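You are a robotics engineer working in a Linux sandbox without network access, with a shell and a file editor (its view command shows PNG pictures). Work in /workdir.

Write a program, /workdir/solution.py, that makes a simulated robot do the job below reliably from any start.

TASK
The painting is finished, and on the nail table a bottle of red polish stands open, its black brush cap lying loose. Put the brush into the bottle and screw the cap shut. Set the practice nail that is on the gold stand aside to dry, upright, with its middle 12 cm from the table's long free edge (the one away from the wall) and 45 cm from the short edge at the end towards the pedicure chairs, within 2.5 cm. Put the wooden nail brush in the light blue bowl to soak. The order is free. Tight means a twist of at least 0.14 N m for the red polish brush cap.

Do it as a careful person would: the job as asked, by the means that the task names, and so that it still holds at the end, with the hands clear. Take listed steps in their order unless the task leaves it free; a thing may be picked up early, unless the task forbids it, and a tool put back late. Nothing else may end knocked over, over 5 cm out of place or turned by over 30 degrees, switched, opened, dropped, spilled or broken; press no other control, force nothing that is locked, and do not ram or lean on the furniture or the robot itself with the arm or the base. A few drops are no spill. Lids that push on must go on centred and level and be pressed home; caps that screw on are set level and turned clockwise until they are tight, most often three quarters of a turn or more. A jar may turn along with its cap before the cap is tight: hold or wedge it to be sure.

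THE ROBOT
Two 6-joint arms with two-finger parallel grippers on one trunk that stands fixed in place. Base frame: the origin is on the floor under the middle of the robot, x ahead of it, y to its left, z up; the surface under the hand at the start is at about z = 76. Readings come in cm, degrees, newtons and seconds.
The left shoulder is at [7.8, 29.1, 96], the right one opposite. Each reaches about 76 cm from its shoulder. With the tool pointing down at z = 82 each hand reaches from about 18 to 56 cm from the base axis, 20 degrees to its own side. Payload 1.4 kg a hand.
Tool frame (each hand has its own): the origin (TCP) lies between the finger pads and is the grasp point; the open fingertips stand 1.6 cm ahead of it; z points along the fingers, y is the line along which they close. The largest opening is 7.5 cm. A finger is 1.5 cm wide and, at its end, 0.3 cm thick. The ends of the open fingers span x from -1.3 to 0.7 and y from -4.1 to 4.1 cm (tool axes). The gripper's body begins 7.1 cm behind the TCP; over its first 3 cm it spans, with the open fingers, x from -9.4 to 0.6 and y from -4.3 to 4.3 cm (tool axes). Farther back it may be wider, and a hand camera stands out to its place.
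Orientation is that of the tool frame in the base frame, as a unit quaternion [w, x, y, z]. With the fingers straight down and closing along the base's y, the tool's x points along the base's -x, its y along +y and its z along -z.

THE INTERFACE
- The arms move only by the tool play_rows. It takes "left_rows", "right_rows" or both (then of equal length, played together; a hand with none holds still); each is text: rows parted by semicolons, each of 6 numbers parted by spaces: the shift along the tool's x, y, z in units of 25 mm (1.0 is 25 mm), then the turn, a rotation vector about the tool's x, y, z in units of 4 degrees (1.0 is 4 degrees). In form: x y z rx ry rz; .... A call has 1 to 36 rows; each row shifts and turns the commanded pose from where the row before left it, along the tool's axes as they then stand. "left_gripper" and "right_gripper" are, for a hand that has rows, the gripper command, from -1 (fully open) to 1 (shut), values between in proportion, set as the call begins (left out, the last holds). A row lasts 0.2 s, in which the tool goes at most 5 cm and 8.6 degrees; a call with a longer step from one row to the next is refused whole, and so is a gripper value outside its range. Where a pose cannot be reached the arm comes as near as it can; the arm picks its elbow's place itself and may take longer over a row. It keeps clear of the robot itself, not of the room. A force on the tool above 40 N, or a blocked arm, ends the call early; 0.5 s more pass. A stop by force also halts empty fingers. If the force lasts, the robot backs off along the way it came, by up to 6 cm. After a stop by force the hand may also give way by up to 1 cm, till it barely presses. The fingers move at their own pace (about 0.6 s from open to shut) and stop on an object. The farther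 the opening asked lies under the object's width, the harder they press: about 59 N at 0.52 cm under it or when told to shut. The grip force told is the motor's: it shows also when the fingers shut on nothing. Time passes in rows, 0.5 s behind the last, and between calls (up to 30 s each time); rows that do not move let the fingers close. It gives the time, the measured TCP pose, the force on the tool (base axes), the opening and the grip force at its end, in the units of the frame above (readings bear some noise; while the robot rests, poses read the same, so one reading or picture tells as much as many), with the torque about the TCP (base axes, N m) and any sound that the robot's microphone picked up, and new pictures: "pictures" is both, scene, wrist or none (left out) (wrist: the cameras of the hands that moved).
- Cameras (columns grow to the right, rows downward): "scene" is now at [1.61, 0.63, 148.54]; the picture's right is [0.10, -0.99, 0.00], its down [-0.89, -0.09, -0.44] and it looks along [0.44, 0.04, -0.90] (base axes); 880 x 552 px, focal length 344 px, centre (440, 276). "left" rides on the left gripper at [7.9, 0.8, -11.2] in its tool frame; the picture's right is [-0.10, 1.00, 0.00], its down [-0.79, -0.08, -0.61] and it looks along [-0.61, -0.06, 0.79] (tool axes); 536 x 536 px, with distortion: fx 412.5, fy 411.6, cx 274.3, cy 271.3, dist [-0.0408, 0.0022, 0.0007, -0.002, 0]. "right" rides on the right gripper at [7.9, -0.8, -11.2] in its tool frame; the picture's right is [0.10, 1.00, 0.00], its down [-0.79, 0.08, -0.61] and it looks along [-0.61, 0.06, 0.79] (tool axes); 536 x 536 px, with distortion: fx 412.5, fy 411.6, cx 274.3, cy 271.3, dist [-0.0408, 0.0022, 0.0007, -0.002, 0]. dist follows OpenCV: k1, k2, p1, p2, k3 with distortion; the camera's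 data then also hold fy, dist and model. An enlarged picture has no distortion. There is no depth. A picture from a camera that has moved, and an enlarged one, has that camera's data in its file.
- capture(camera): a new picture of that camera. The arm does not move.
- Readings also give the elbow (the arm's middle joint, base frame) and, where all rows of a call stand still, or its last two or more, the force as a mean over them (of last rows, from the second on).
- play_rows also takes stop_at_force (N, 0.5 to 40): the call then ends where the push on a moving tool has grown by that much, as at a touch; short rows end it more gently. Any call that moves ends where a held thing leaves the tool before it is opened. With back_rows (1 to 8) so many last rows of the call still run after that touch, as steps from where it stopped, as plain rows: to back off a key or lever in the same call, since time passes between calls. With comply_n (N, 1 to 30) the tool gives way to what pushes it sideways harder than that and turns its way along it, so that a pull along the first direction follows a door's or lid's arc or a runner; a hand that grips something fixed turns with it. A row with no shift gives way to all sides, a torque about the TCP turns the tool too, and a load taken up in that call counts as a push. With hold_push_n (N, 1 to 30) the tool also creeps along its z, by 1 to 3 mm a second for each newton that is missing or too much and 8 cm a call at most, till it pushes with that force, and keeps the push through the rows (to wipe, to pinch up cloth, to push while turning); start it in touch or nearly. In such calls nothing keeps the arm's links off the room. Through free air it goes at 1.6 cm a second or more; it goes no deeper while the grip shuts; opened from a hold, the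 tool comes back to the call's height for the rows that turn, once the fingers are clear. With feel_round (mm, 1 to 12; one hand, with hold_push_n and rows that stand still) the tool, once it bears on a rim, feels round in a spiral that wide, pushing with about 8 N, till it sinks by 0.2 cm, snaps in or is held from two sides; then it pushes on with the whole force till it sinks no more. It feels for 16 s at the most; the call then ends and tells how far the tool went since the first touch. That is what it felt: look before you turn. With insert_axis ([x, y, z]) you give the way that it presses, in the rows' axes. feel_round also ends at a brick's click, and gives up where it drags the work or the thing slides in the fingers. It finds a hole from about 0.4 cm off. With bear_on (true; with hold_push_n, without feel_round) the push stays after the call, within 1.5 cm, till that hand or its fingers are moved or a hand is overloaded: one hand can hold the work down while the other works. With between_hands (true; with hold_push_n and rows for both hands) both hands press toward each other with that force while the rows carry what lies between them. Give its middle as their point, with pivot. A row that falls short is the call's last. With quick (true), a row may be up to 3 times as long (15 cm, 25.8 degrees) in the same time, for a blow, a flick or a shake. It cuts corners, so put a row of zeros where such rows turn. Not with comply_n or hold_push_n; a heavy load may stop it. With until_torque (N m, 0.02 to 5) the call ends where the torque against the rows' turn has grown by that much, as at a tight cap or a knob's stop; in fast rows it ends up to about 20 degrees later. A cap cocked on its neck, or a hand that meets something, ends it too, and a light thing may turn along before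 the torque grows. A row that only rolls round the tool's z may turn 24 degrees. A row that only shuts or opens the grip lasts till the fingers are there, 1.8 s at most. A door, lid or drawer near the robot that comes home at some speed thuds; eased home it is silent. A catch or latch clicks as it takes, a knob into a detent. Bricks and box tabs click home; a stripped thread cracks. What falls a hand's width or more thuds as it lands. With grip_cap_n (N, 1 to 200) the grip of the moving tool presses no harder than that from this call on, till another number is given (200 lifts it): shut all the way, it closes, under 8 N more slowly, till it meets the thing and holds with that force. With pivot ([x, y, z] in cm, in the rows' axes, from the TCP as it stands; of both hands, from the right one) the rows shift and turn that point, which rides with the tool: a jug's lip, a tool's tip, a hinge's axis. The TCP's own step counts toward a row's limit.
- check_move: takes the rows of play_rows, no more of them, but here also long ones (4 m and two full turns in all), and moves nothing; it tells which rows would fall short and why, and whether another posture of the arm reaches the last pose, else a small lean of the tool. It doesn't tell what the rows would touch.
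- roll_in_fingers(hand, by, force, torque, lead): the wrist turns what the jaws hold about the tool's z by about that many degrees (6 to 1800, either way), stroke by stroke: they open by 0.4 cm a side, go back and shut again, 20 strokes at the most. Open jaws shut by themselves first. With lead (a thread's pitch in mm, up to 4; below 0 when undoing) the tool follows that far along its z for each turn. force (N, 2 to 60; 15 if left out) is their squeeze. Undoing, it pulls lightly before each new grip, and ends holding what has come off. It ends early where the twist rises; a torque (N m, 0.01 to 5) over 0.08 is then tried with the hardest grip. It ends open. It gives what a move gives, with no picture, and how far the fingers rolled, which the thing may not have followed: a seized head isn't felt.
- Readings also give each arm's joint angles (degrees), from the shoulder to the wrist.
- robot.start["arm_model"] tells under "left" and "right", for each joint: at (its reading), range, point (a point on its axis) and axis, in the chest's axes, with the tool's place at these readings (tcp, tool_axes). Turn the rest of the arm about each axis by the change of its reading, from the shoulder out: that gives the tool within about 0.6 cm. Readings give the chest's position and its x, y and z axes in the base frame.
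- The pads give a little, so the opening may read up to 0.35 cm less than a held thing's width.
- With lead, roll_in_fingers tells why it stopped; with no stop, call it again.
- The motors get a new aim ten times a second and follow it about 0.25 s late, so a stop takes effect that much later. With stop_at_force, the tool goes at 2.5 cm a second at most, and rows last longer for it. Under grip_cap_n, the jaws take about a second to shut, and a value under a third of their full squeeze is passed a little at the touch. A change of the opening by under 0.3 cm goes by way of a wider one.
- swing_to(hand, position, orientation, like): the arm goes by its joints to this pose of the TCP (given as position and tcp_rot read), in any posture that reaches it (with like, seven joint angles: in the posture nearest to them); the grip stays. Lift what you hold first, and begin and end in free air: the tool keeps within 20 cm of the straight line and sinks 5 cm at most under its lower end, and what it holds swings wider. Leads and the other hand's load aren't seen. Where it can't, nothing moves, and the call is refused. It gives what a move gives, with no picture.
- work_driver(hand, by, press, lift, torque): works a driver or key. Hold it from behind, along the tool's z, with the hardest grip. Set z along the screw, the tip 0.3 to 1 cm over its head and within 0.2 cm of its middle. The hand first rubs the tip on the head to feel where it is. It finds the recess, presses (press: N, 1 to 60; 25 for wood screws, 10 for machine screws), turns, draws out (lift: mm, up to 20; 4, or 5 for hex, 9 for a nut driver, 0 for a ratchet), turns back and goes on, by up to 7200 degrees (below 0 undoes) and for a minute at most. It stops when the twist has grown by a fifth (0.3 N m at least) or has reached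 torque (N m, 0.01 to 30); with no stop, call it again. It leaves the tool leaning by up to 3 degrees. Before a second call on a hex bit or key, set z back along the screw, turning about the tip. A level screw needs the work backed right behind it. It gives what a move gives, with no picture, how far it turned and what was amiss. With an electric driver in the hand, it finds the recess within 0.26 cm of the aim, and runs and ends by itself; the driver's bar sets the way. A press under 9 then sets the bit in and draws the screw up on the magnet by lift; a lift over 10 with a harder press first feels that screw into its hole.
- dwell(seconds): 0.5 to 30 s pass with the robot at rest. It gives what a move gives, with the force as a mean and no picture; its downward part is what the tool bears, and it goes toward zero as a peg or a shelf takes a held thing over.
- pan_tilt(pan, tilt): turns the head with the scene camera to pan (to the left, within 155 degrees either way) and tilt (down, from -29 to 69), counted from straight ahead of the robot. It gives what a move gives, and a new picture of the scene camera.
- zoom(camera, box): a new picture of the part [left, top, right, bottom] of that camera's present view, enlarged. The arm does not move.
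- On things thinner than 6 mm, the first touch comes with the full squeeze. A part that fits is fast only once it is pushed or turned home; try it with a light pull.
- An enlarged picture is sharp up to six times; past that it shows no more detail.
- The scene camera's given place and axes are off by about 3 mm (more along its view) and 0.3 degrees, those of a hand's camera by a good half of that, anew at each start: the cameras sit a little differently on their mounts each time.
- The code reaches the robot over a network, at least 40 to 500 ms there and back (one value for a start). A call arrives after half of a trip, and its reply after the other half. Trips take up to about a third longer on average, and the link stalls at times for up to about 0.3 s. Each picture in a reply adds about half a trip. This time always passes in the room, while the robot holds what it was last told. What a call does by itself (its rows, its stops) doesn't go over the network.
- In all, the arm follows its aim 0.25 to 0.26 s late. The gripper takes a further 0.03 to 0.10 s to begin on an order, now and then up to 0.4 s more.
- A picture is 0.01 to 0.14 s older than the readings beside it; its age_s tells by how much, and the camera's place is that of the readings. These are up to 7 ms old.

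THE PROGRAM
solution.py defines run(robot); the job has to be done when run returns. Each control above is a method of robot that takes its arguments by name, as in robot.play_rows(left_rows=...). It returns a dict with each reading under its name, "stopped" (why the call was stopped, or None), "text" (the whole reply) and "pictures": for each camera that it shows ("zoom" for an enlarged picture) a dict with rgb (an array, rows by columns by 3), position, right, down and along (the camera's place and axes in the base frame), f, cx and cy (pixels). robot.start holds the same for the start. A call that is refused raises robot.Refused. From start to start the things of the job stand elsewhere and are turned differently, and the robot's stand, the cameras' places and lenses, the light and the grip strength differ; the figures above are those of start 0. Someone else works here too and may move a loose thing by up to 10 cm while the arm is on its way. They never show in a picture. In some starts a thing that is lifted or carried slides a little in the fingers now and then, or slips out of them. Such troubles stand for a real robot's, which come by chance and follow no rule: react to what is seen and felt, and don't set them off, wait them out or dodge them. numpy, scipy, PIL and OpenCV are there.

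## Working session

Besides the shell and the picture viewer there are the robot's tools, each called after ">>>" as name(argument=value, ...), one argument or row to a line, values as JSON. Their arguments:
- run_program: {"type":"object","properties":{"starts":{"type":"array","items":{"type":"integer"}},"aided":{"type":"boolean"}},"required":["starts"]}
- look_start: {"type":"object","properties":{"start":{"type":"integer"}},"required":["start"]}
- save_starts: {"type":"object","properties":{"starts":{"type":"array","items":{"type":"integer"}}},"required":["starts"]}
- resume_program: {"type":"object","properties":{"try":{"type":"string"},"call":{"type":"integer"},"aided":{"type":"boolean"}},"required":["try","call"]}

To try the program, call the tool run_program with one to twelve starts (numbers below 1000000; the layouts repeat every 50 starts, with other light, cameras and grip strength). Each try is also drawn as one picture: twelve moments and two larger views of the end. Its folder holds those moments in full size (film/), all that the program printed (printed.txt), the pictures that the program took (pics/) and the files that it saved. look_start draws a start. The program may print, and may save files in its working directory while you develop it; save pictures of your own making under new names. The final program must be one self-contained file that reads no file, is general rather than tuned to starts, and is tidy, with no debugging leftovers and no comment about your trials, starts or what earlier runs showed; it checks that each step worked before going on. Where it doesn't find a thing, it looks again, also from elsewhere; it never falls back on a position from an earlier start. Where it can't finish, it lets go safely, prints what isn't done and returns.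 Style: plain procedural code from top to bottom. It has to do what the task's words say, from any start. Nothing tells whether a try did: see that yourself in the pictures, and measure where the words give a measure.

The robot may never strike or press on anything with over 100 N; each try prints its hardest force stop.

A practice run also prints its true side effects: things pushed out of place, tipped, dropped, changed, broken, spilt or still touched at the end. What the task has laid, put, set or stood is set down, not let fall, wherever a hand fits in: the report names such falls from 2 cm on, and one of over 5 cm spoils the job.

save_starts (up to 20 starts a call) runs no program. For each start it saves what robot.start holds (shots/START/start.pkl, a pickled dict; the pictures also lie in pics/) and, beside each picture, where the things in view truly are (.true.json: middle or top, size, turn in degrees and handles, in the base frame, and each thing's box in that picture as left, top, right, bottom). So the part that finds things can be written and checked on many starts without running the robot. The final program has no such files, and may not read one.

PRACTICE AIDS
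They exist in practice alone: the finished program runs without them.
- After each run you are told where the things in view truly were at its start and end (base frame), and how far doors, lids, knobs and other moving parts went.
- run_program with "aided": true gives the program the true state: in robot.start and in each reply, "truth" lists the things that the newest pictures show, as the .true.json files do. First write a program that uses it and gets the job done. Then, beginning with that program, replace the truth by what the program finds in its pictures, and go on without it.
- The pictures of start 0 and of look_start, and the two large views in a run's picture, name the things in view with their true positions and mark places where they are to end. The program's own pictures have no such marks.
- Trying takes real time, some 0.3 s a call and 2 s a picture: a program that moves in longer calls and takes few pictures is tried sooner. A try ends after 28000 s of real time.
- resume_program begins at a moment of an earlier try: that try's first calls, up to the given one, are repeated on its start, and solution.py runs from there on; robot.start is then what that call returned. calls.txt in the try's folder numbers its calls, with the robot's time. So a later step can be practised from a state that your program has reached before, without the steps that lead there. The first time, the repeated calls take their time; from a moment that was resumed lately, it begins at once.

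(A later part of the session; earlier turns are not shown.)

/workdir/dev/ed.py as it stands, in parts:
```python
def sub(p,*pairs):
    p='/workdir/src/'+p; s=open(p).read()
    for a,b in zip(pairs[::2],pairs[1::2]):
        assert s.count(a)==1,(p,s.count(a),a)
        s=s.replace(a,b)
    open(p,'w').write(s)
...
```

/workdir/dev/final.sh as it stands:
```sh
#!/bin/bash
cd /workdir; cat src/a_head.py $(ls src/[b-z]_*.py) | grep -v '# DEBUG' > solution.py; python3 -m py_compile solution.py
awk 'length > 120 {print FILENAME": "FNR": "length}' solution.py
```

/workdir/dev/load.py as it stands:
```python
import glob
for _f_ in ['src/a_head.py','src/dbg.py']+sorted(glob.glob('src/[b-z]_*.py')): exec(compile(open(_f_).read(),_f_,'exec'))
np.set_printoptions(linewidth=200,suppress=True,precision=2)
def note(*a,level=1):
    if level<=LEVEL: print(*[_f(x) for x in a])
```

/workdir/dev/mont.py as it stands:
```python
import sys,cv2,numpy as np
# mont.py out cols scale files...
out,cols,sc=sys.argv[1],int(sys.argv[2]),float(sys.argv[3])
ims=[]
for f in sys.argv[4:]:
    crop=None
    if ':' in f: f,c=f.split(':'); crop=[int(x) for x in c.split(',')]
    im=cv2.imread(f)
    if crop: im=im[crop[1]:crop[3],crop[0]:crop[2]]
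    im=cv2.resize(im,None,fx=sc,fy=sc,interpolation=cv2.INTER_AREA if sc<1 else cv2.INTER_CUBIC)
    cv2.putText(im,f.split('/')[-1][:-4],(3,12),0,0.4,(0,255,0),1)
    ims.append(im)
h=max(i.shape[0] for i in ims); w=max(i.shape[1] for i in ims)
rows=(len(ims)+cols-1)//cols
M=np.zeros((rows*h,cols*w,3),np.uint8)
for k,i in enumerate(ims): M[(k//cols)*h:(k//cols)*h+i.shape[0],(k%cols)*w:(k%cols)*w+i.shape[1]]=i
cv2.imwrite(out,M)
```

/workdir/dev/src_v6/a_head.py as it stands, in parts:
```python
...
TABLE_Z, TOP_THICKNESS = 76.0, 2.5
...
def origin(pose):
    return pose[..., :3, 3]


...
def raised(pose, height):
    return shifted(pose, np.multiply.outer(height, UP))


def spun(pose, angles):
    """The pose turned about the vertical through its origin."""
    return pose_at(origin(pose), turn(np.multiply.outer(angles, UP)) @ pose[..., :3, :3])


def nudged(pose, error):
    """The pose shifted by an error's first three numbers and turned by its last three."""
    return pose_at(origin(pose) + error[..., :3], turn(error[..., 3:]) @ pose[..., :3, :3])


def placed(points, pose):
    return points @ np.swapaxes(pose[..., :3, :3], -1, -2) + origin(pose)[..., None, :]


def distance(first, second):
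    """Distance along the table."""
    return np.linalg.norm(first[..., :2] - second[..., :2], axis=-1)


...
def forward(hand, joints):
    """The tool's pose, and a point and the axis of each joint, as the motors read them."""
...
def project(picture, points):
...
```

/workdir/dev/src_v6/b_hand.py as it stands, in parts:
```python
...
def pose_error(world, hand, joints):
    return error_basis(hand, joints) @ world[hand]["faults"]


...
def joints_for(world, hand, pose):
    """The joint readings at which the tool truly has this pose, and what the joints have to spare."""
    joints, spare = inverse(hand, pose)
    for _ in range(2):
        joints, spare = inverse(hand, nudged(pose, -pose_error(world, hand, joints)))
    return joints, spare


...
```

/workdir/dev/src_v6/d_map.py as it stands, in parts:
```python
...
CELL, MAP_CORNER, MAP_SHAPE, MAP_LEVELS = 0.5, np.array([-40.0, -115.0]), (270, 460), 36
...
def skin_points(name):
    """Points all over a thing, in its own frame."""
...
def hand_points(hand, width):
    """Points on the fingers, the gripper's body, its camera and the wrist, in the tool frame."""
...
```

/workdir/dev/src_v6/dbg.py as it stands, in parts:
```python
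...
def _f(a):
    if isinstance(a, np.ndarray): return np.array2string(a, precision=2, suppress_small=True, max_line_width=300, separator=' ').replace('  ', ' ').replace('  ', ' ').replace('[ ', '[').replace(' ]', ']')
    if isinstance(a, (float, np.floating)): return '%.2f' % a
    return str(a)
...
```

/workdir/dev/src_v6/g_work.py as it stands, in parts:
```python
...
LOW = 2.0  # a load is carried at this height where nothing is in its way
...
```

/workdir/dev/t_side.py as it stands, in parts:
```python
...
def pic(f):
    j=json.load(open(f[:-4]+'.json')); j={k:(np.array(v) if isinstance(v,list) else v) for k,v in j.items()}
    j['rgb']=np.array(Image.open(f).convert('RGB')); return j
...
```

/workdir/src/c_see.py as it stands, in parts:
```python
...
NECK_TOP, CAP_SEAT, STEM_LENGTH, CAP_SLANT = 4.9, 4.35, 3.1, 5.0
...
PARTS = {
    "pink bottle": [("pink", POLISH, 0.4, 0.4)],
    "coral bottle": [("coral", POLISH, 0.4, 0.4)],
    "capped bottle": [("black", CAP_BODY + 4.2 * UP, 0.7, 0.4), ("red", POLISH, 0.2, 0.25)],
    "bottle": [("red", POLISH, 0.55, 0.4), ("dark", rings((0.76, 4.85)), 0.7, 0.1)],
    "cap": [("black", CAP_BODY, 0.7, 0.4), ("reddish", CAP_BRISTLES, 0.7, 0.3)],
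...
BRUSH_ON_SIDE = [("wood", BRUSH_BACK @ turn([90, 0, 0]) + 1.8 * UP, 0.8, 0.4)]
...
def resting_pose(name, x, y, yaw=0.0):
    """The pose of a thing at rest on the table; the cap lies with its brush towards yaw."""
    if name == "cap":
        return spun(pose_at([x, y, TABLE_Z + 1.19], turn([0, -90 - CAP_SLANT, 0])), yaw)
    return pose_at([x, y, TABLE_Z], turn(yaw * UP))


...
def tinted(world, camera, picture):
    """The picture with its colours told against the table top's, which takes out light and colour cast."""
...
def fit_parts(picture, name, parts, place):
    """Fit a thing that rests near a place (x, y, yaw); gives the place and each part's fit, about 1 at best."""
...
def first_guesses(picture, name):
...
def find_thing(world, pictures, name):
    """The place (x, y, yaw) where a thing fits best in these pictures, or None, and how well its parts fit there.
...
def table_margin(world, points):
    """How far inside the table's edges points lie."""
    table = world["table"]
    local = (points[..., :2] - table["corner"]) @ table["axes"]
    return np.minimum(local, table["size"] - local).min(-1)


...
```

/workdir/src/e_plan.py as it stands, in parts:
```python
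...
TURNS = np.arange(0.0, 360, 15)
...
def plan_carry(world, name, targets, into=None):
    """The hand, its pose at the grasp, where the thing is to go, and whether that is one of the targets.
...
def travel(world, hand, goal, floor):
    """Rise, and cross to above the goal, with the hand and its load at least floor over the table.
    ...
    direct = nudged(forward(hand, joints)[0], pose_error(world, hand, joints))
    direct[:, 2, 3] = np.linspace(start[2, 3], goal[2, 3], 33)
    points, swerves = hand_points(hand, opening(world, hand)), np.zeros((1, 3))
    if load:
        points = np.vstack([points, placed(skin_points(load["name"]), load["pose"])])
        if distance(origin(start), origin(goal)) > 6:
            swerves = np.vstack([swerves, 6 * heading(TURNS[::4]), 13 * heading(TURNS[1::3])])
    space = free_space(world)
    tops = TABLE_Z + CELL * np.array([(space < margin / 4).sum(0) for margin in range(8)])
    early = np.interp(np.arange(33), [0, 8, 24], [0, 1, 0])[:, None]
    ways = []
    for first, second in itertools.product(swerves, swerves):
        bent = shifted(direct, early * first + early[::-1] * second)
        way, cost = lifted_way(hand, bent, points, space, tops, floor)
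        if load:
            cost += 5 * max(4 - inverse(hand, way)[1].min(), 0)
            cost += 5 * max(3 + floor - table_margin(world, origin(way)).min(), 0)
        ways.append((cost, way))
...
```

```bash
cd /workdir; cp dev/src_v6/e_plan.py src/e_plan.py; diff -r src dev/src_v6 | head -40; cat > dev/t_side3.py <<'E'
exec(open('dev/t_side.py').read().split("UPR=")[0])
LEVEL=0
def one(d):
    W=[pickle.load(open(f,'rb')) for f in sorted(glob.glob(d+'/world*.pkl'))]; w=W[0]
    known=np.array([x['things']['brush'] for x in W if 'brush' in x['things']]); rows=[]
    for f in sorted(glob.glob(d+'/pics/*zoom.png')):
        p=pic(f)
        if p['position'][2]<125: continue
        p=tinted(w,'scene',p); eye=p['position']
        for g in np.array(first_guesses(p,'brush')):
            if table_margin(w,g)>-1 and np.hypot(*g[:2])<90 and distance(g,eye)<1.5*(eye[2]-TABLE_Z):
                a,b=[fit_parts(p,'brush',parts,g) for parts in (PARTS['brush'],BRUSH_ON_SIDE)]
                rows.append((f[5:],distance(known,g).min(),a[0],a[1][0],b[0],b[1][0]))
    return rows
if __name__=='__main__':
    D=[d for r in sys.argv[1:] for d in sorted(glob.glob('runs/%s*'%r))]
    with Pool(8) as p: R=sum(p.map(one,D),[])
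    F=[r for r in R if r[1]>5.5]; T=[r for r in R if r[1]<=5.5]
    print(len(F),'false: upright',np.sort([r[3] for r in F])[-6:],'side',np.sort([r[5] for r in F])[-6:])
    for r in sorted(F,key=lambda r:-max(r[5],r[3]))[:5]: print(*[_f(x) for x in r])
    S=[r for r in T if r[5]>max(r[3],0.5)]
    print(len(T),'true; side wins',len(S))
    for r in S[:6]: print(*[_f(x) for x in r])
E
time python3 dev/t_side3.py 060 067 069
```

```text
diff -r src/c_see.py dev/src_v6/c_see.py
21d20
< BRUSH_BACK = rounded_block(9.5, 3.6, (0.2, -1.0), (0, -0.6), (0, 0.5), (0.45, 1.0))
32c31
<     "brush": [("wood", BRUSH_BACK + 2.4 * UP, 0.6, 0.4)],
---
>     "brush": [("wood", rounded_block(9.5, 3.6, (0.2, 1.4), (0, 1.8), (0, 2.9), (0.45, 3.4)), 0.6, 0.4)],
35d33
< BRUSH_ON_SIDE = [("wood", BRUSH_BACK @ turn([90, 0, 0]) + 1.8 * UP, 0.8, 0.4)]
182c180
< def fit_parts(picture, name, parts, place):
---
> def fit_resting(picture, name, place):
183a182
>     parts = PARTS[name]
194,199d192
< 
< 
< def fit_resting(picture, name, place):
<     """The best fit among the ways in which a thing may rest."""
<     ways = [PARTS[name]] + [BRUSH_ON_SIDE] * (name == "brush")
<     return max((fit_parts(picture, name, parts, place) for parts in ways), key=lambda found: min(found[1]))
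0 false: upright [] side []
799 true; side wins 0
real	0m48.051s
user	1m25.238s
sys	0m5.327s
```

```bash
cd /workdir; cp -r src dev/src_v7; dev/final.sh; python3 /tmp/chk.py | head -3; grep -nE "note\(|keep\(|DEBUG|truth|open\(" solution.py; cp solution.py dev/final_v7.py
```

```text
unused top {'run'}
run undefined {'setback'}
blank runs []
```

>>> run_program(
  starts=[3044,3045,3046,3047,3048,3049,4019,4020,4036,4011,4000,4025],
)

```text
start 3044: the program ran to its end; ended at 800 s after 475 calls; force stops 0; side effects: soak bowl was pushed out of place; picture: runs/073_start3044/film.png
truly, at the start (base frame, cm): red polish middle [38.0, 7.2, 78.4], turned 11.0 degrees; practice nail on the gold stand middle [49.8, 4.3, 77.3], turned 91.0 degrees; nail table top [60.5, -2.5, 76.0], turned 0.0 degrees; nail brush middle [49.1, 21.9, 77.7], turned -71.0 degrees; soak bowl middle [34.0, -10.4, 78.8], turned 90.0 degrees; red polish brush cap middle [40.9, -6.0, 77.1], turned 16.0 degrees; pink polish brush cap middle [55.0, 5.0, 80.2], turned -90.0 degrees; pink polish middle [55.0, 5.0, 78.4], turned -90.0 degrees; coral polish brush cap middle [61.0, -2.0, 80.2], turned -70.0 degrees; practice nail on the grey stand middle [54.7, -18.5, 77.3], turned 0.0 degrees; coral polish middle [61.0, -2.0, 78.4], turned -70.0 degrees; nail lamp key middle [71.0, 25.0, 85.9], slid to -0.0 (shut 0.0, open 0.2); practice nail on the black stand middle [55.9, -26.0, 77.3], turned 0.0 degrees
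truly, at the end (base frame, cm): red polish middle [38.4, 8.6, 78.4], turned 16.0 degrees; practice nail on the gold stand middle [34.9, 25.4, 77.3], turned 117.0 degrees; nail table top [60.5, -2.5, 76.0], turned 0.0 degrees; nail brush middle [37.6, -18.6, 79.4], turned -52.0 degrees; soak bowl middle [37.6, -18.6, 78.8], turned 41.0 degrees
truly, parts that move: nail lamp key slides from 0 (shut) to 2 (open) mm: -0 at the start, -0 to -0 on the way, -0 at the end; sanitiser spray trigger turns from 0 (shut) to 20 (open) degrees: -0 at the start, -0 to -0 on the way, -0 at the end
Setback in screwing the red polish shut: the bowl is no longer where it was.
Setback in screwing the red polish shut: the bowl is no longer where it was.
Setback in screwing the red polish shut: the right arm stopped short (stopped in row 3 (right hand): the held thing left the tool).
The cap is tight after 400 degrees, at 0.56 N m.
All three jobs are done.

start 3045: the program ran to its end; ended at 480 s after 312 calls; force stops 0; side effects: none; picture: runs/073_start3045/film.png
truly, at the start (base frame, cm): red polish middle [37.1, 1.6, 78.4], turned -31.0 degrees; practice nail on the gold stand middle [48.9, -9.9, 77.3], turned 40.0 degrees; nail table top [60.5, -12.5, 76.0], turned 0.0 degrees; nail brush middle [49.0, 3.5, 77.7], turned 59.0 degrees; soak bowl middle [39.9, -25.6, 78.8], turned 42.0 degrees; red polish brush cap middle [40.3, -15.1, 77.1], turned 0.0 degrees; pink polish brush cap middle [55.0, -5.0, 80.2], turned -90.0 degrees; pink polish middle [55.0, -5.0, 78.4], turned -90.0 degrees; coral polish brush cap middle [61.0, -12.0, 80.2], turned -70.0 degrees; practice nail on the grey stand middle [54.7, -28.5, 77.3], turned 0.0 degrees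; coral polish middle [61.0, -12.0, 78.4], turned -70.0 degrees; practice nail on the black stand middle [55.9, -36.0, 77.3], turned 0.0 degrees; practice nail on the green stand middle [65.0, -25.0, 77.3], turned 0.0 degrees
truly, at the end (base frame, cm): red polish middle [37.5, 2.4, 78.4], turned -42.0 degrees; practice nail on the gold stand middle [35.0, 14.9, 77.3], turned 40.0 degrees; nail table top [60.5, -12.5, 76.0], turned 0.0 degrees; nail brush middle [35.3, -31.8, 79.3], turned -15.0 degrees; soak bowl middle [35.6, -31.9, 78.8], turned 43.0 degrees
truly, parts that move: nail lamp key slides from 0 (shut) to 2 (open) mm: -0 at the start, -0 to -0 on the way, -0 at the end; massage lotion pump slides from 0 (shut) to 13 (open) mm: -0 at the start, -0 to -0 on the way, -0 at the end
Setback in screwing the red polish shut: the bowl is no longer where it was.
The cap is tight after 377 degrees, at 0.61 N m.
All three jobs are done.

start 3046: the program ran to its end; ended at 541 s after 380 calls; force stops 0; side effects: none; picture: runs/073_start3046/film.png
truly, at the start (base frame, cm): red polish middle [66.4, 1.5, 78.4], turned -103.0 degrees; practice nail on the gold stand middle [57.9, -7.9, 77.3], turned -39.0 degrees; nail table top [70.5, -12.5, 76.0], turned 0.0 degrees; nail brush middle [57.4, 13.0, 77.7], turned 85.0 degrees; soak bowl middle [42.7, -32.5, 78.8], turned 96.0 degrees; red polish brush cap middle [50.3, -15.1, 77.1], turned 0.0 degrees; pink polish brush cap middle [65.0, -5.0, 80.2], turned -90.0 degrees
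truly, at the end (base frame, cm): red polish middle [66.9, 1.1, 78.4], turned -97.0 degrees; practice nail on the gold stand middle [45.1, 15.0, 77.3], turned -9.0 degrees; nail table top [70.5, -12.5, 76.0], turned 0.0 degrees; nail brush middle [42.6, -32.5, 79.4], turned 179.0 degrees; soak bowl middle [42.7, -32.5, 78.8], turned 96.0 degrees
truly, parts that move: nail lamp key slides from 0 (shut) to 2 (open) mm: -0 at the start, -0 to -0 on the way, -0 at the end
The cap is tight after 367 degrees, at 0.62 N m.
Setback in screwing the red polish shut: neither hand can bring the capped bottle to its place.
Setback in screwing the red polish shut: neither hand can bring the capped bottle to its place.
All three jobs are done.

start 3047: the program ran to its end; ended at 520 s after 337 calls; force stops 0; side effects: none; picture: runs/073_start3047/film.png
truly, at the start (base frame, cm): red polish middle [58.9, 9.0, 78.4], turned -98.0 degrees; practice nail on the gold stand middle [60.2, -3.5, 77.3], turned 31.0 degrees; nail table top [70.5, -2.5, 76.0], turned 0.0 degrees; nail brush middle [59.0, 21.7, 77.7], turned -77.0 degrees; soak bowl middle [43.1, -16.1, 78.8], turned 137.0 degrees; red polish brush cap middle [50.3, -5.1, 77.1], turned 0.0 degrees; pink polish brush cap middle [65.0, 5.0, 80.2], turned -90.0 degrees; pink polish middle [65.0, 5.0, 78.4], turned -90.0 degrees
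truly, at the end (base frame, cm): red polish middle [59.6, 8.4, 78.4], turned -76.0 degrees; practice nail on the gold stand middle [45.0, 24.6, 77.3], turned 50.0 degrees; nail table top [70.5, -2.5, 76.0], turned 0.0 degrees; nail brush middle [43.0, -16.2, 79.4], turned -87.0 degrees; soak bowl middle [43.1, -16.1, 78.8], turned 137.0 degrees
truly, parts that move: nail lamp key slides from 0 (shut) to 2 (open) mm: -0 at the start, -0 to -0 on the way, -0 at the end
The cap is tight after 367 degrees, at 0.57 N m.
All three jobs are done.

start 3048: the program ran to its end; ended at 687 s after 407 calls; force stops 0; side effects: none; picture: runs/073_start3048/film.png
truly, at the start (base frame, cm): red polish middle [49.1, 10.8, 78.4], turned 45.0 degrees; practice nail on the gold stand middle [61.4, 4.5, 77.3], turned 138.0 degrees; nail table top [60.5, -2.5, 76.0], turned 0.0 degrees; nail brush middle [60.8, 14.6, 77.7], turned 64.0 degrees; soak bowl middle [39.9, -22.4, 78.8], turned -93.0 degrees; red polish brush cap middle [40.3, -5.1, 77.1], turned 0.0 degrees; pink polish brush cap middle [55.0, 5.0, 80.2], turned -90.0 degrees; pink polish middle [55.0, 5.0, 78.4], turned -90.0 degrees; practice nail on the grey stand middle [54.7, -18.5, 77.3], turned 0.0 degrees; coral polish brush cap middle [61.0, -2.0, 80.2], turned -70.0 degrees; nail lamp key middle [71.0, 25.0, 85.9], slid to -0.0 (shut 0.0, open 0.2); coral polish middle [61.0, -2.0, 78.4], turned -70.0 degrees; practice nail on the black stand middle [55.9, -26.0, 77.3], turned 0.0 degrees
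truly, at the end (base frame, cm): red polish middle [50.0, 11.0, 78.4], turned 43.0 degrees; practice nail on the gold stand middle [35.2, 25.0, 77.3], turned 128.0 degrees; nail table top [60.5, -2.5, 76.0], turned 0.0 degrees; nail brush middle [39.9, -22.3, 79.4], turned 5.0 degrees; soak bowl middle [39.9, -22.4, 78.8], turned -93.0 degrees
truly, parts that move: nail lamp key slides from 0 (shut) to 2 (open) mm: -0 at the start, -0 to -0 on the way, -0 at the end
The cap is tight after 375 degrees, at 0.64 N m.
All three jobs are done.

start 3049: the program ran to its end; ended at 465 s after 323 calls; force stops 0; side effects: none; picture: runs/073_start3049/film.png
truly, at the start (base frame, cm): red polish middle [45.8, 8.9, 78.4], turned 114.0 degrees; practice nail on the gold stand middle [57.5, -15.7, 77.3], turned 4.0 degrees; nail table top [65.5, -7.5, 76.0], turned 0.0 degrees; nail brush middle [65.8, 8.5, 77.7], turned -132.0 degrees; soak bowl middle [42.0, -22.9, 78.8], turned 176.0 degrees; red polish brush cap middle [45.3, -10.1, 77.1], turned 0.0 degrees; pink polish brush cap middle [60.0, 0.0, 80.2], turned -90.0 degrees; practice nail on the grey stand middle [59.7, -23.5, 77.3], turned 0.0 degrees; pink polish middle [60.0, 0.0, 78.4], turned -90.0 degrees; coral polish brush cap middle [66.0, -7.0, 80.2], turned -70.0 degrees; coral polish middle [66.0, -7.0, 78.4], turned -70.0 degrees
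truly, at the end (base frame, cm): red polish middle [45.9, 9.1, 78.4], turned 111.0 degrees; practice nail on the gold stand middle [39.9, 20.0, 77.3], turned 106.0 degrees; nail table top [65.5, -7.5, 76.0], turned 0.0 degrees; nail brush middle [41.9, -23.0, 79.4], turned -165.0 degrees; soak bowl middle [42.0, -22.9, 78.8], turned 176.0 degrees
truly, parts that move: nail lamp key slides from 0 (shut) to 2 (open) mm: -0 at the start, -0 to -0 on the way, -0 at the end
The cap is tight after 370 degrees, at 0.56 N m.
All three jobs are done.

start 4019: the program ran to its end; ended at 1174 s after 598 calls; force stops 0; side effects: none; picture: runs/073_start4019/film.png
truly, at the start (base frame, cm): red polish middle [35.2, -38.7, 78.4], turned -43.0 degrees; practice nail on the gold stand middle [29.3, -40.9, 77.3], turned -150.0 degrees; nail table top [41.0, -51.6, 76.0], turned -45.0 degrees; nail brush middle [60.7, -22.1, 77.7], turned -66.0 degrees; soak bowl middle [6.2, -51.1, 78.8], turned 43.0 degrees; pink polish brush cap middle [42.4, -42.4, 80.2], turned -135.0 degrees; red polish brush cap middle [24.9, -39.2, 77.1], turned -45.0 degrees; coral polish brush cap middle [41.7, -51.6, 80.2], turned -115.0 degrees; pink polish middle [42.4, -42.4, 78.4], turned -135.0 degrees; coral polish middle [41.7, -51.6, 78.4], turned -115.0 degrees; practice nail on the grey stand middle [25.6, -58.8, 77.3], turned -45.0 degrees; practice nail on the green stand middle [35.4, -63.6, 77.3], turned -45.0 degrees; white buffer block middle [54.4, -58.7, 77.2], turned -20.0 degrees; nail lamp key middle [67.9, -39.6, 85.9], slid to -0.0 (shut 0.0, open 0.2); black emery board middle [44.5, -70.0, 76.2], turned 39.0 degrees
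truly, at the end (base frame, cm): red polish middle [36.0, -38.8, 78.4], turned -56.0 degrees; practice nail on the gold stand middle [42.7, -14.3, 77.3], turned 70.0 degrees; nail table top [41.0, -51.6, 76.0], turned -45.0 degrees; nail brush middle [5.7, -51.1, 79.3], turned -170.0 degrees; soak bowl middle [6.1, -51.1, 78.8], turned 44.0 degrees
truly, parts that move: nail lamp key slides from 0 (shut) to 2 (open) mm: -0 at the start, -0 to -0 on the way, -0 at the end; sanitiser spray trigger turns from 0 (shut) to 20 (open) degrees: -0 at the start, -0 to -0 on the way, -0 at the end; massage lotion pump slides from 0 (shut) to 13 (open) mm: -0 at the start, -0 to -0 on the way, -0 at the end
The cap is tight after 392 degrees, at 0.56 N m.
Setback in putting the nail brush in the bowl: the right arm stopped short (stopped in row 9 (right hand): the held thing left the tool).
All three jobs are done.

start 4020: the program ran to its end; ended at 600 s after 356 calls; force stops 0; side effects: none; picture: runs/073_start4020/film.png
truly, at the start (base frame, cm): red polish middle [40.7, -24.2, 78.4], turned -141.0 degrees; nail table top [41.0, -51.6, 76.0], turned -45.0 degrees; nail brush middle [57.5, -20.6, 77.7], turned 83.0 degrees; soak bowl middle [5.8, -50.2, 78.8], turned -149.0 degrees; pink polish brush cap middle [42.4, -42.4, 80.2], turned -135.0 degrees; pink polish middle [42.4, -42.4, 78.4], turned -135.0 degrees; red polish brush cap middle [24.9, -39.2, 77.1], turned -45.0 degrees; coral polish middle [41.7, -51.6, 78.4], turned -115.0 degrees; white buffer block middle [54.4, -58.7, 77.2], turned -20.0 degrees; nail lamp middle [70.7, -42.4, 80.8], turned -45.0 degrees; practice nail on the black stand middle [21.1, -65.0, 77.3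], turned -45.0 degrees; practice nail on the blue stand middle [30.4, -71.4, 77.3], turned -45.0 degrees
truly, at the end (base frame, cm): red polish middle [41.3, -24.0, 78.4], turned -148.0 degrees; practice nail on the gold stand middle [42.1, -14.5, 77.3], turned -108.0 degrees; nail table top [41.0, -51.6, 76.0], turned -45.0 degrees; nail brush middle [6.2, -50.2, 79.3], turned -8.0 degrees; soak bowl middle [5.8, -50.2, 78.8], turned -149.0 degrees
truly, parts that move: sanitiser spray trigger turns from 0 (shut) to 20 (open) degrees: -0 at the start, -0 to -0 on the way, -0 at the end; nail lamp key slides from 0 (shut) to 2 (open) mm: -0 at the start, -0 to -0 on the way, -0 at the end
The cap is tight after 382 degrees, at 0.63 N m.
All three jobs are done.

start 4036: the program ran to its end; ended at 618 s after 340 calls; force stops 0; side effects: none; picture: runs/073_start4036/film.png
truly, at the start (base frame, cm): red polish middle [43.1, 5.5, 78.4], turned 100.0 degrees; practice nail on the gold stand middle [63.9, 2.7, 77.3], turned 179.0 degrees; nail table top [65.8, 12.7, 76.0], turned 45.0 degrees; nail brush middle [36.8, 18.6, 77.7], turned 128.0 degrees; soak bowl middle [63.2, -23.5, 78.8], turned -139.0 degrees; pink polish brush cap middle [56.6, 14.1, 80.2], turned -45.0 degrees; red polish brush cap middle [53.3, -3.4, 77.1], turned 45.0 degrees; pink polish middle [56.6, 14.1, 78.4], turned -45.0 degrees; nail lamp key middle [53.7, 39.6, 85.9], slid to -0.0 (shut 0.0, open 0.2); coral polish brush cap middle [65.8, 13.4, 80.2], turned -25.0 degrees; coral polish middle [65.8, 13.4, 78.4], turned -25.0 degrees; nail lamp middle [56.6, 42.4, 80.8], turned 45.0 degrees
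truly, at the end (base frame, cm): red polish middle [43.7, 6.7, 78.4], turned 93.0 degrees; practice nail on the gold stand middle [28.6, 13.8, 77.3], turned -130.0 degrees; nail table top [65.8, 12.7, 76.0], turned 45.0 degrees; nail brush middle [63.2, -23.4, 79.4], turned 165.0 degrees; soak bowl middle [63.2, -23.5, 78.8], turned -139.0 degrees
truly, parts that move: nail lamp key slides from 0 (shut) to 2 (open) mm: -0 at the start, -0 to -0 on the way, -0 at the end; massage lotion pump slides from 0 (shut) to 13 (open) mm: -0 at the start, -0 to -0 on the way, -0 at the end; dial turns from 0 (shut) to 355 (open) degrees: 0 at the start, 0 to 0 on the way, 0 at the end
The cap is tight after 370 degrees, at 0.58 N m.
All three jobs are done.

start 4011: the program ran to its end; ended at 572 s after 394 calls; force stops 0; side effects: none; picture: runs/073_start4011/film.png
truly, at the start (base frame, cm): red polish middle [40.7, 17.9, 78.4], turned -7.0 degrees; practice nail on the gold stand middle [56.1, 4.4, 77.3], turned 132.0 degrees; nail table top [65.8, 12.7, 76.0], turned 45.0 degrees; nail brush middle [33.7, 29.5, 77.7], turned 12.0 degrees; soak bowl middle [60.9, -22.9, 78.8], turned -10.0 degrees; yellow hand towel middle [28.7, 54.4, 76.3], its own corners [[28.3, 32.9, 76.3], [48.7, 52.5, 76.3], [29.5, 73.9, 76.3], [9.1, 54.3, 76.3]], 100% lying open; red polish brush cap middle [53.3, -3.4, 77.1], turned 45.0 degrees; nail lamp key middle [53.7, 39.6, 85.9], slid to -0.0 (shut 0.0, open 0.2); lotion cup middle [32.5, 74.9, 78.5], turned 45.0 degrees; massage lotion pump middle [51.0, 70.8, 91.6], slid to -0.0 (shut 0.0, open 1.3); pink polish brush cap middle [56.6, 14.1, 80.2], turned -45.0 degrees; nail lamp middle [56.6, 42.4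, 80.8], turned 45.0 degrees; pink polish middle [56.6, 14.1, 78.4], turned -45.0 degrees; massage lotion bottle middle [52.0, 71.8, 82.1], turned -45.0 degrees; nail lamp plug middle [60.4, 70.2, 96.0], turned -45.0 degrees; dial middle [41.7, 81.3, 80.8], turned to 0.0 degrees (shut 0.0, open 355.0)
truly, at the end (base frame, cm): red polish middle [40.7, 18.1, 78.4], turned 28.0 degrees; practice nail on the gold stand middle [28.3, 13.8, 77.3], turned -160.0 degrees; nail table top [65.8, 12.7, 76.0], turned 45.0 degrees; nail brush middle [60.6, -22.8, 79.3], turned 4.0 degrees; soak bowl middle [60.9, -22.9, 78.8], turned -10.0 degrees
truly, parts that move: nail lamp key slides from 0 (shut) to 2 (open) mm: -0 at the start, -0 to -0 on the way, -0 at the end; massage lotion pump slides from 0 (shut) to 13 (open) mm: -0 at the start, -0 to -0 on the way, -0 at the end; dial turns from 0 (shut) to 355 (open) degrees: 0 at the start, 0 to 0 on the way, 0 at the end
The cap is tight after 387 degrees, at 0.64 N m.
Setback in setting the practice nail aside: the stand is no longer where it was.
All three jobs are done.

start 4000: the program ran to its end; ended at 571 s after 351 calls; force stops 0; side effects: none; picture: runs/073_start4000/film.png
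truly, at the start (base frame, cm): red polish middle [37.4, 3.0, 78.4], turned -71.0 degrees; practice nail on the gold stand middle [60.5, -12.4, 77.3], turned 7.0 degrees; nail table top [65.5, -2.5, 76.0], turned 0.0 degrees; nail brush middle [57.6, 18.0, 77.7], turned 130.0 degrees; soak bowl middle [45.2, -13.1, 78.8], turned -115.0 degrees; red polish brush cap middle [44.6, -2.1, 77.1], turned 3.0 degrees; practice nail on the grey stand middle [59.7, -18.5, 77.3], turned 0.0 degrees; pink polish brush cap middle [60.0, 5.0, 80.2], turned -90.0 degrees; pink polish middle [60.0, 5.0, 78.4], turned -90.0 degrees; coral polish brush cap middle [66.0, -2.0, 80.2], turned -70.0 degrees; coral polish middle [66.0, -2.0, 78.4], turned -70.0 degrees
truly, at the end (base frame, cm): red polish middle [37.5, 2.6, 78.4], turned -71.0 degrees; practice nail on the gold stand middle [39.8, 25.2, 77.3], turned -6.0 degrees; nail table top [65.5, -2.5, 76.0], turned 0.0 degrees; nail brush middle [45.3, -13.1, 79.3], turned 155.0 degrees; soak bowl middle [45.2, -13.1, 78.8], turned -115.0 degrees
truly, parts that move: nail lamp key slides from 0 (shut) to 2 (open) mm: -0 at the start, -0 to -0 on the way, -0 at the end
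The cap is tight after 365 degrees, at 0.59 N m.
Setback in putting the nail brush in the bowl: the left arm stopped short (stopped in row 8 (left hand): the held thing left the tool).
Setback in putting the nail brush in the bowl: the left arm stopped short (stopped in row 10 (left hand): the held thing left the tool).
All three jobs are done.

start 4025: the program ran to its end; ended at 527 s after 319 calls; force stops 0; side effects: none; picture: runs/073_start4025/film.png
truly, at the start (base frame, cm): red polish middle [34.3, 1.4, 78.4], turned -25.0 degrees; practice nail on the gold stand middle [51.5, -7.3, 77.3], turned -88.0 degrees; nail table top [60.5, -7.5, 76.0], turned 0.0 degrees; nail brush middle [41.1, 13.1, 77.7], turned 96.0 degrees; soak bowl middle [42.0, -30.2, 78.8], turned 7.0 degrees; red polish brush cap middle [40.3, -10.1, 77.1], turned 0.0 degrees; pink polish brush cap middle [55.0, 0.0, 80.2], turned -90.0 degrees; pink polish middle [55.0, 0.0, 78.4], turned -90.0 degrees; practice nail on the grey stand middle [54.7, -23.5, 77.3], turned 0.0 degrees; coral polish brush cap middle [61.0, -7.0, 80.2], turned -70.0 degrees; coral polish middle [61.0, -7.0, 78.4], turned -70.0 degrees
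truly, at the end (base frame, cm): red polish middle [35.7, 2.2, 78.4], turned -36.0 degrees; practice nail on the gold stand middle [35.1, 19.7, 77.3], turned -56.0 degrees; nail table top [60.5, -7.5, 76.0], turned 0.0 degrees; nail brush middle [42.1, -30.4, 79.4], turned -68.0 degrees; soak bowl middle [42.0, -30.2, 78.8], turned 7.0 degrees
truly, parts that move: nail lamp key slides from 0 (shut) to 2 (open) mm: -0 at the start, -0 to -0 on the way, -0 at the end
The cap is tight after 380 degrees, at 0.64 N m.
Setback in putting the nail brush in the bowl: the right arm stopped short (stopped in row 9 (right hand): the held thing left the tool).
All three jobs are done.
```

```bash
cd /workdir; cat > dev/scenes.py <<'E'
exec(open('dev/t_side.py').read().split("UPR=")[0])
from PIL import ImageDraw
LEVEL=0
d='runs/'+sys.argv[1]+'/pics/'; lo,hi=map(int,sys.argv[2:4]); at=[float(sys.argv[4]),float(sys.argv[5]),78]
ims=[]
for f in sorted(glob.glob(d+'*_scene.png')):
    n=int(f.split('/')[-1][:3])
    if not lo<=n<=hi: continue
    p=pic(f); u,v=project(p,at).astype(int)
    im=Image.fromarray(p['rgb']).crop((u-100,v-70,u+100,v+70))
    ImageDraw.Draw(im).text((4,4),str(n),fill=(0,0,255)); ims.append(im)
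c=7; out=Image.new('RGB',(200*c,140*((len(ims)+c-1)//c)))
for i,im in enumerate(ims): out.paste(im,(200*(i%c),140*(i//c)))
out.save('pics/scenes_%s_%d.png'%(sys.argv[1],lo)); print(out.size)
E
python3 dev/scenes.py 073_start3044 8 300 38 -6
```

```text
(1400, 700)
```

View /workdir/pics/scenes_073_start3044_8.png

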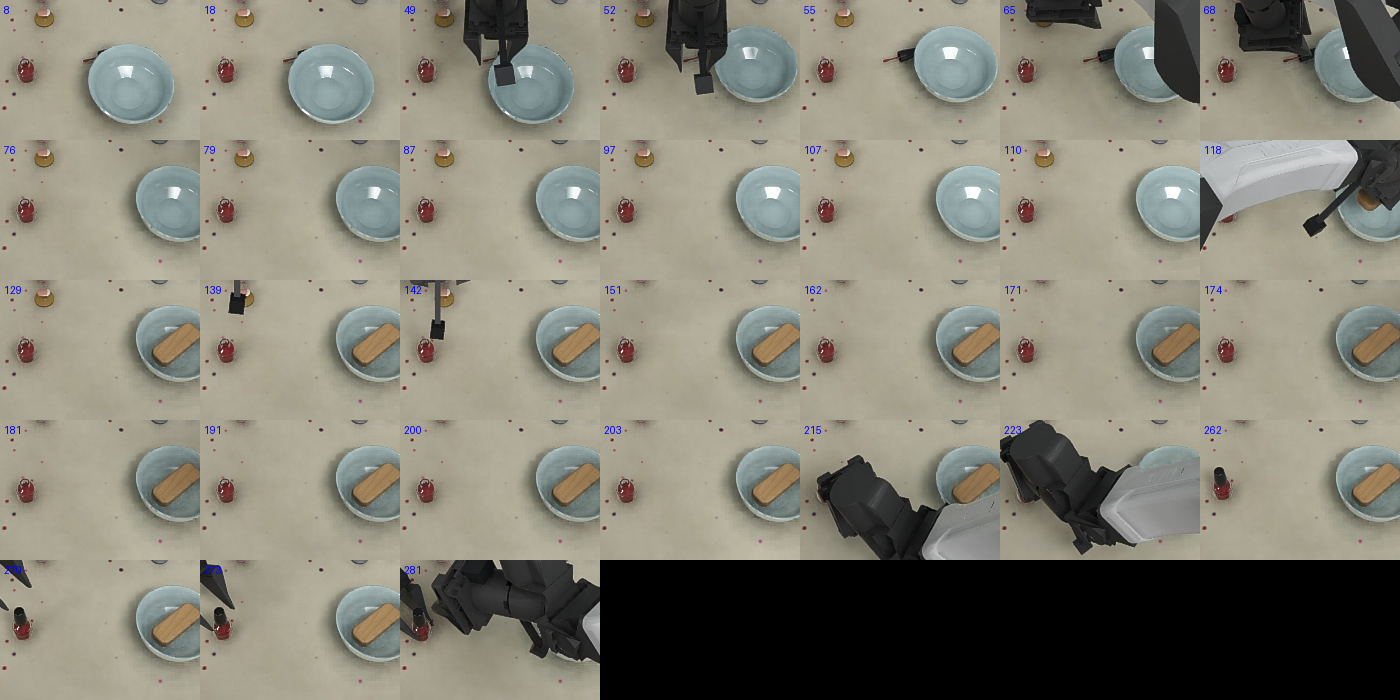

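```bash
cd /workdir; ls runs/073_start3044/pics | grep png | sed -n '40,62p' | tr '\n' ' '; sed -n '58,80p' runs/073_start3044/calls.txt | tr '\n' ';'; ls runs/073_start3044/film; P=runs/073_start3044/pics; python3 dev/mont.py pics/m3044.png 3 0.6 $P/065_scene.png $P/068_scene.png $P/076_scene.png $P/066_right.png $P/069_right.png runs/073_start3044/film/02_*.png
```

```text
080_zoom.png 081_zoom.png 082_zoom.png 083_zoom.png 084_zoom.png 087_scene.png 088_right.png 097_scene.png 098_zoom.png 099_zoom.png 100_zoom.png 101_zoom.png 102_zoom.png 103_zoom.png 107_scene.png 108_left.png 110_scene.png 111_left.png 118_scene.png 119_left.png 129_scene.png 130_zoom.png 131_zoom.png 58 133.2 s play_rows;59 134.6 s play_rows;60 136.8 s play_rows;61 142.6 s play_rows;62 143.0 s capture;63 145.0 s dwell;64 146.6 s play_rows;65 146.9 s capture;66 147.5 s zoom;67 148.0 s zoom;68 148.4 s zoom;69 149.0 s zoom;70 149.8 s zoom;71 155.2 s play_rows;72 155.5 s capture;73 156.0 s capture;74 157.2 s play_rows;75 158.4 s play_rows;76 159.6 s play_rows;77 160.8 s play_rows;78 162.7 s play_rows;79 164.7 s play_rows;80 169.3 s play_rows;00_0s.png
01_65s.png
02_155s.png
03_235s.png
04_307s.png
05_364s.png
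06_489s.png
07_643s.png
08_683s.png
09_714s.png
10_769s.png
11_800s.png
```

View /workdir/pics/m3044.png

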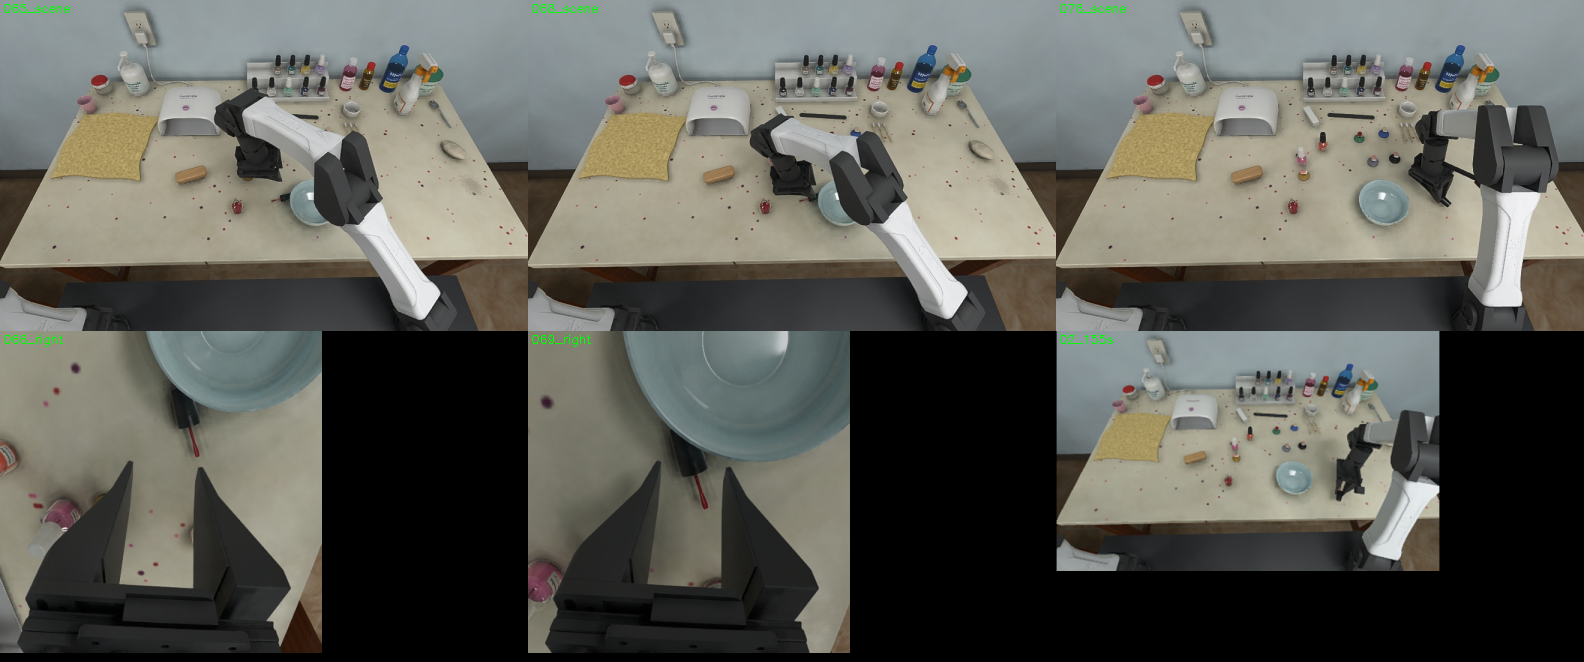

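```bash
cd /workdir; cat > dev/t_rim.py <<'E'
exec(open('dev/t_side.py').read().split("UPR=")[0])
LEVEL=0
w=pickle.load(open(sorted(glob.glob('runs/067_start2044/world*.pkl'))[0],'rb')); w['tints']={}
d='runs/073_start3044/pics/'
tinted(w,'scene',pic(d+'055_scene.png'))
tiles=[tinted(w,'scene',pic(d+'%03d_zoom.png'%n)) for n in range(56,61)]
for n in ('bowl','cap'): w['things'][n]=find_thing(w,tiles,n)[0]; print(n,w['things'][n])
seats = spun(raised(resting_pose("bottle", *w["things"]["bottle"]), CAP_SEAT), TURNS)
hand,source,grasp,target,final=plan_carry(w,'cap',seats,'bottle'); print(hand,origin(target),final)
del w['things']['cap']
q=joints_for(w,hand,source@grasp)[0]; p=forward(hand,q)[0]
w['reply']={**w['reply'],hand+'_joint angles':np.insert(q,2,0),hand+'_position':origin(p),hand+'_tcp_rot':np.roll(Rotation.from_matrix(p[:3,:3]).as_quat(),1),hand+'_grip_width':2}
w[hand].update(swing=q[0],stopped=False,load={'name':'cap','pose':np.linalg.inv(grasp)})
got=[]
drive=lambda w,h,path,touching=False: got.append(path)
travel(w,hand,target@grasp,LOW)
J=got[0]; P=nudged(forward(hand,J)[0],pose_error(w,hand,J))
pts=np.concatenate([placed(skin_points('cap'),P@np.linalg.inv(grasp)),placed(hand_points(hand,2),P)],1)
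r=distance(pts,w['things']['bowl'])
print('lowest point over the rim, row by row:',np.where((r>6.2)&(r<7.1),pts[...,2]-TABLE_Z,99).min(1).round(1))
E
python3 dev/t_rim.py
python3 - <<'E'
exec(open('/workdir/dev/ed.py').read())
sub('e_plan.py','''    tops = TABLE_Z + CELL * np.array([(space < margin / 4).sum(0) for margin in range(8)])
''','''    overhead = np.minimum.accumulate(space[::-1])  # room under an overhang, as round the bowl, is no use here
    tops = TABLE_Z + CELL * np.array([(overhead < margin / 4).sum(0) for margin in range(8)])
''')
E
python3 dev/t_rim.py
```

```text
bowl [ 37.77 -14.96  -1.17]
cap [ 41.02  -6.03 107.42]
right [ 40.   -35.    77.19] False
lowest point over the rim, row by row: [ 1.3  2.8  4.2  4.2  4.4  4.8  5.8  5.8  6.   6.   8.8  8.4  9.6  9.5  9.9 99.  99.  99.  99.  99.  99. ]
bowl [ 37.77 -14.96  -1.17]
cap [ 41.02  -6.03 107.42]
right [ 40.   -35.    77.19] False
lowest point over the rim, row by row: [ 1.   2.3  3.5  4.8  6.   6.   6.1  6.4  6.8  6.8  7.   7.   7.6  9.2 10.9 12.5 13.1 99.  99.  99.  99.  99.  99.  99.  99. ]
```

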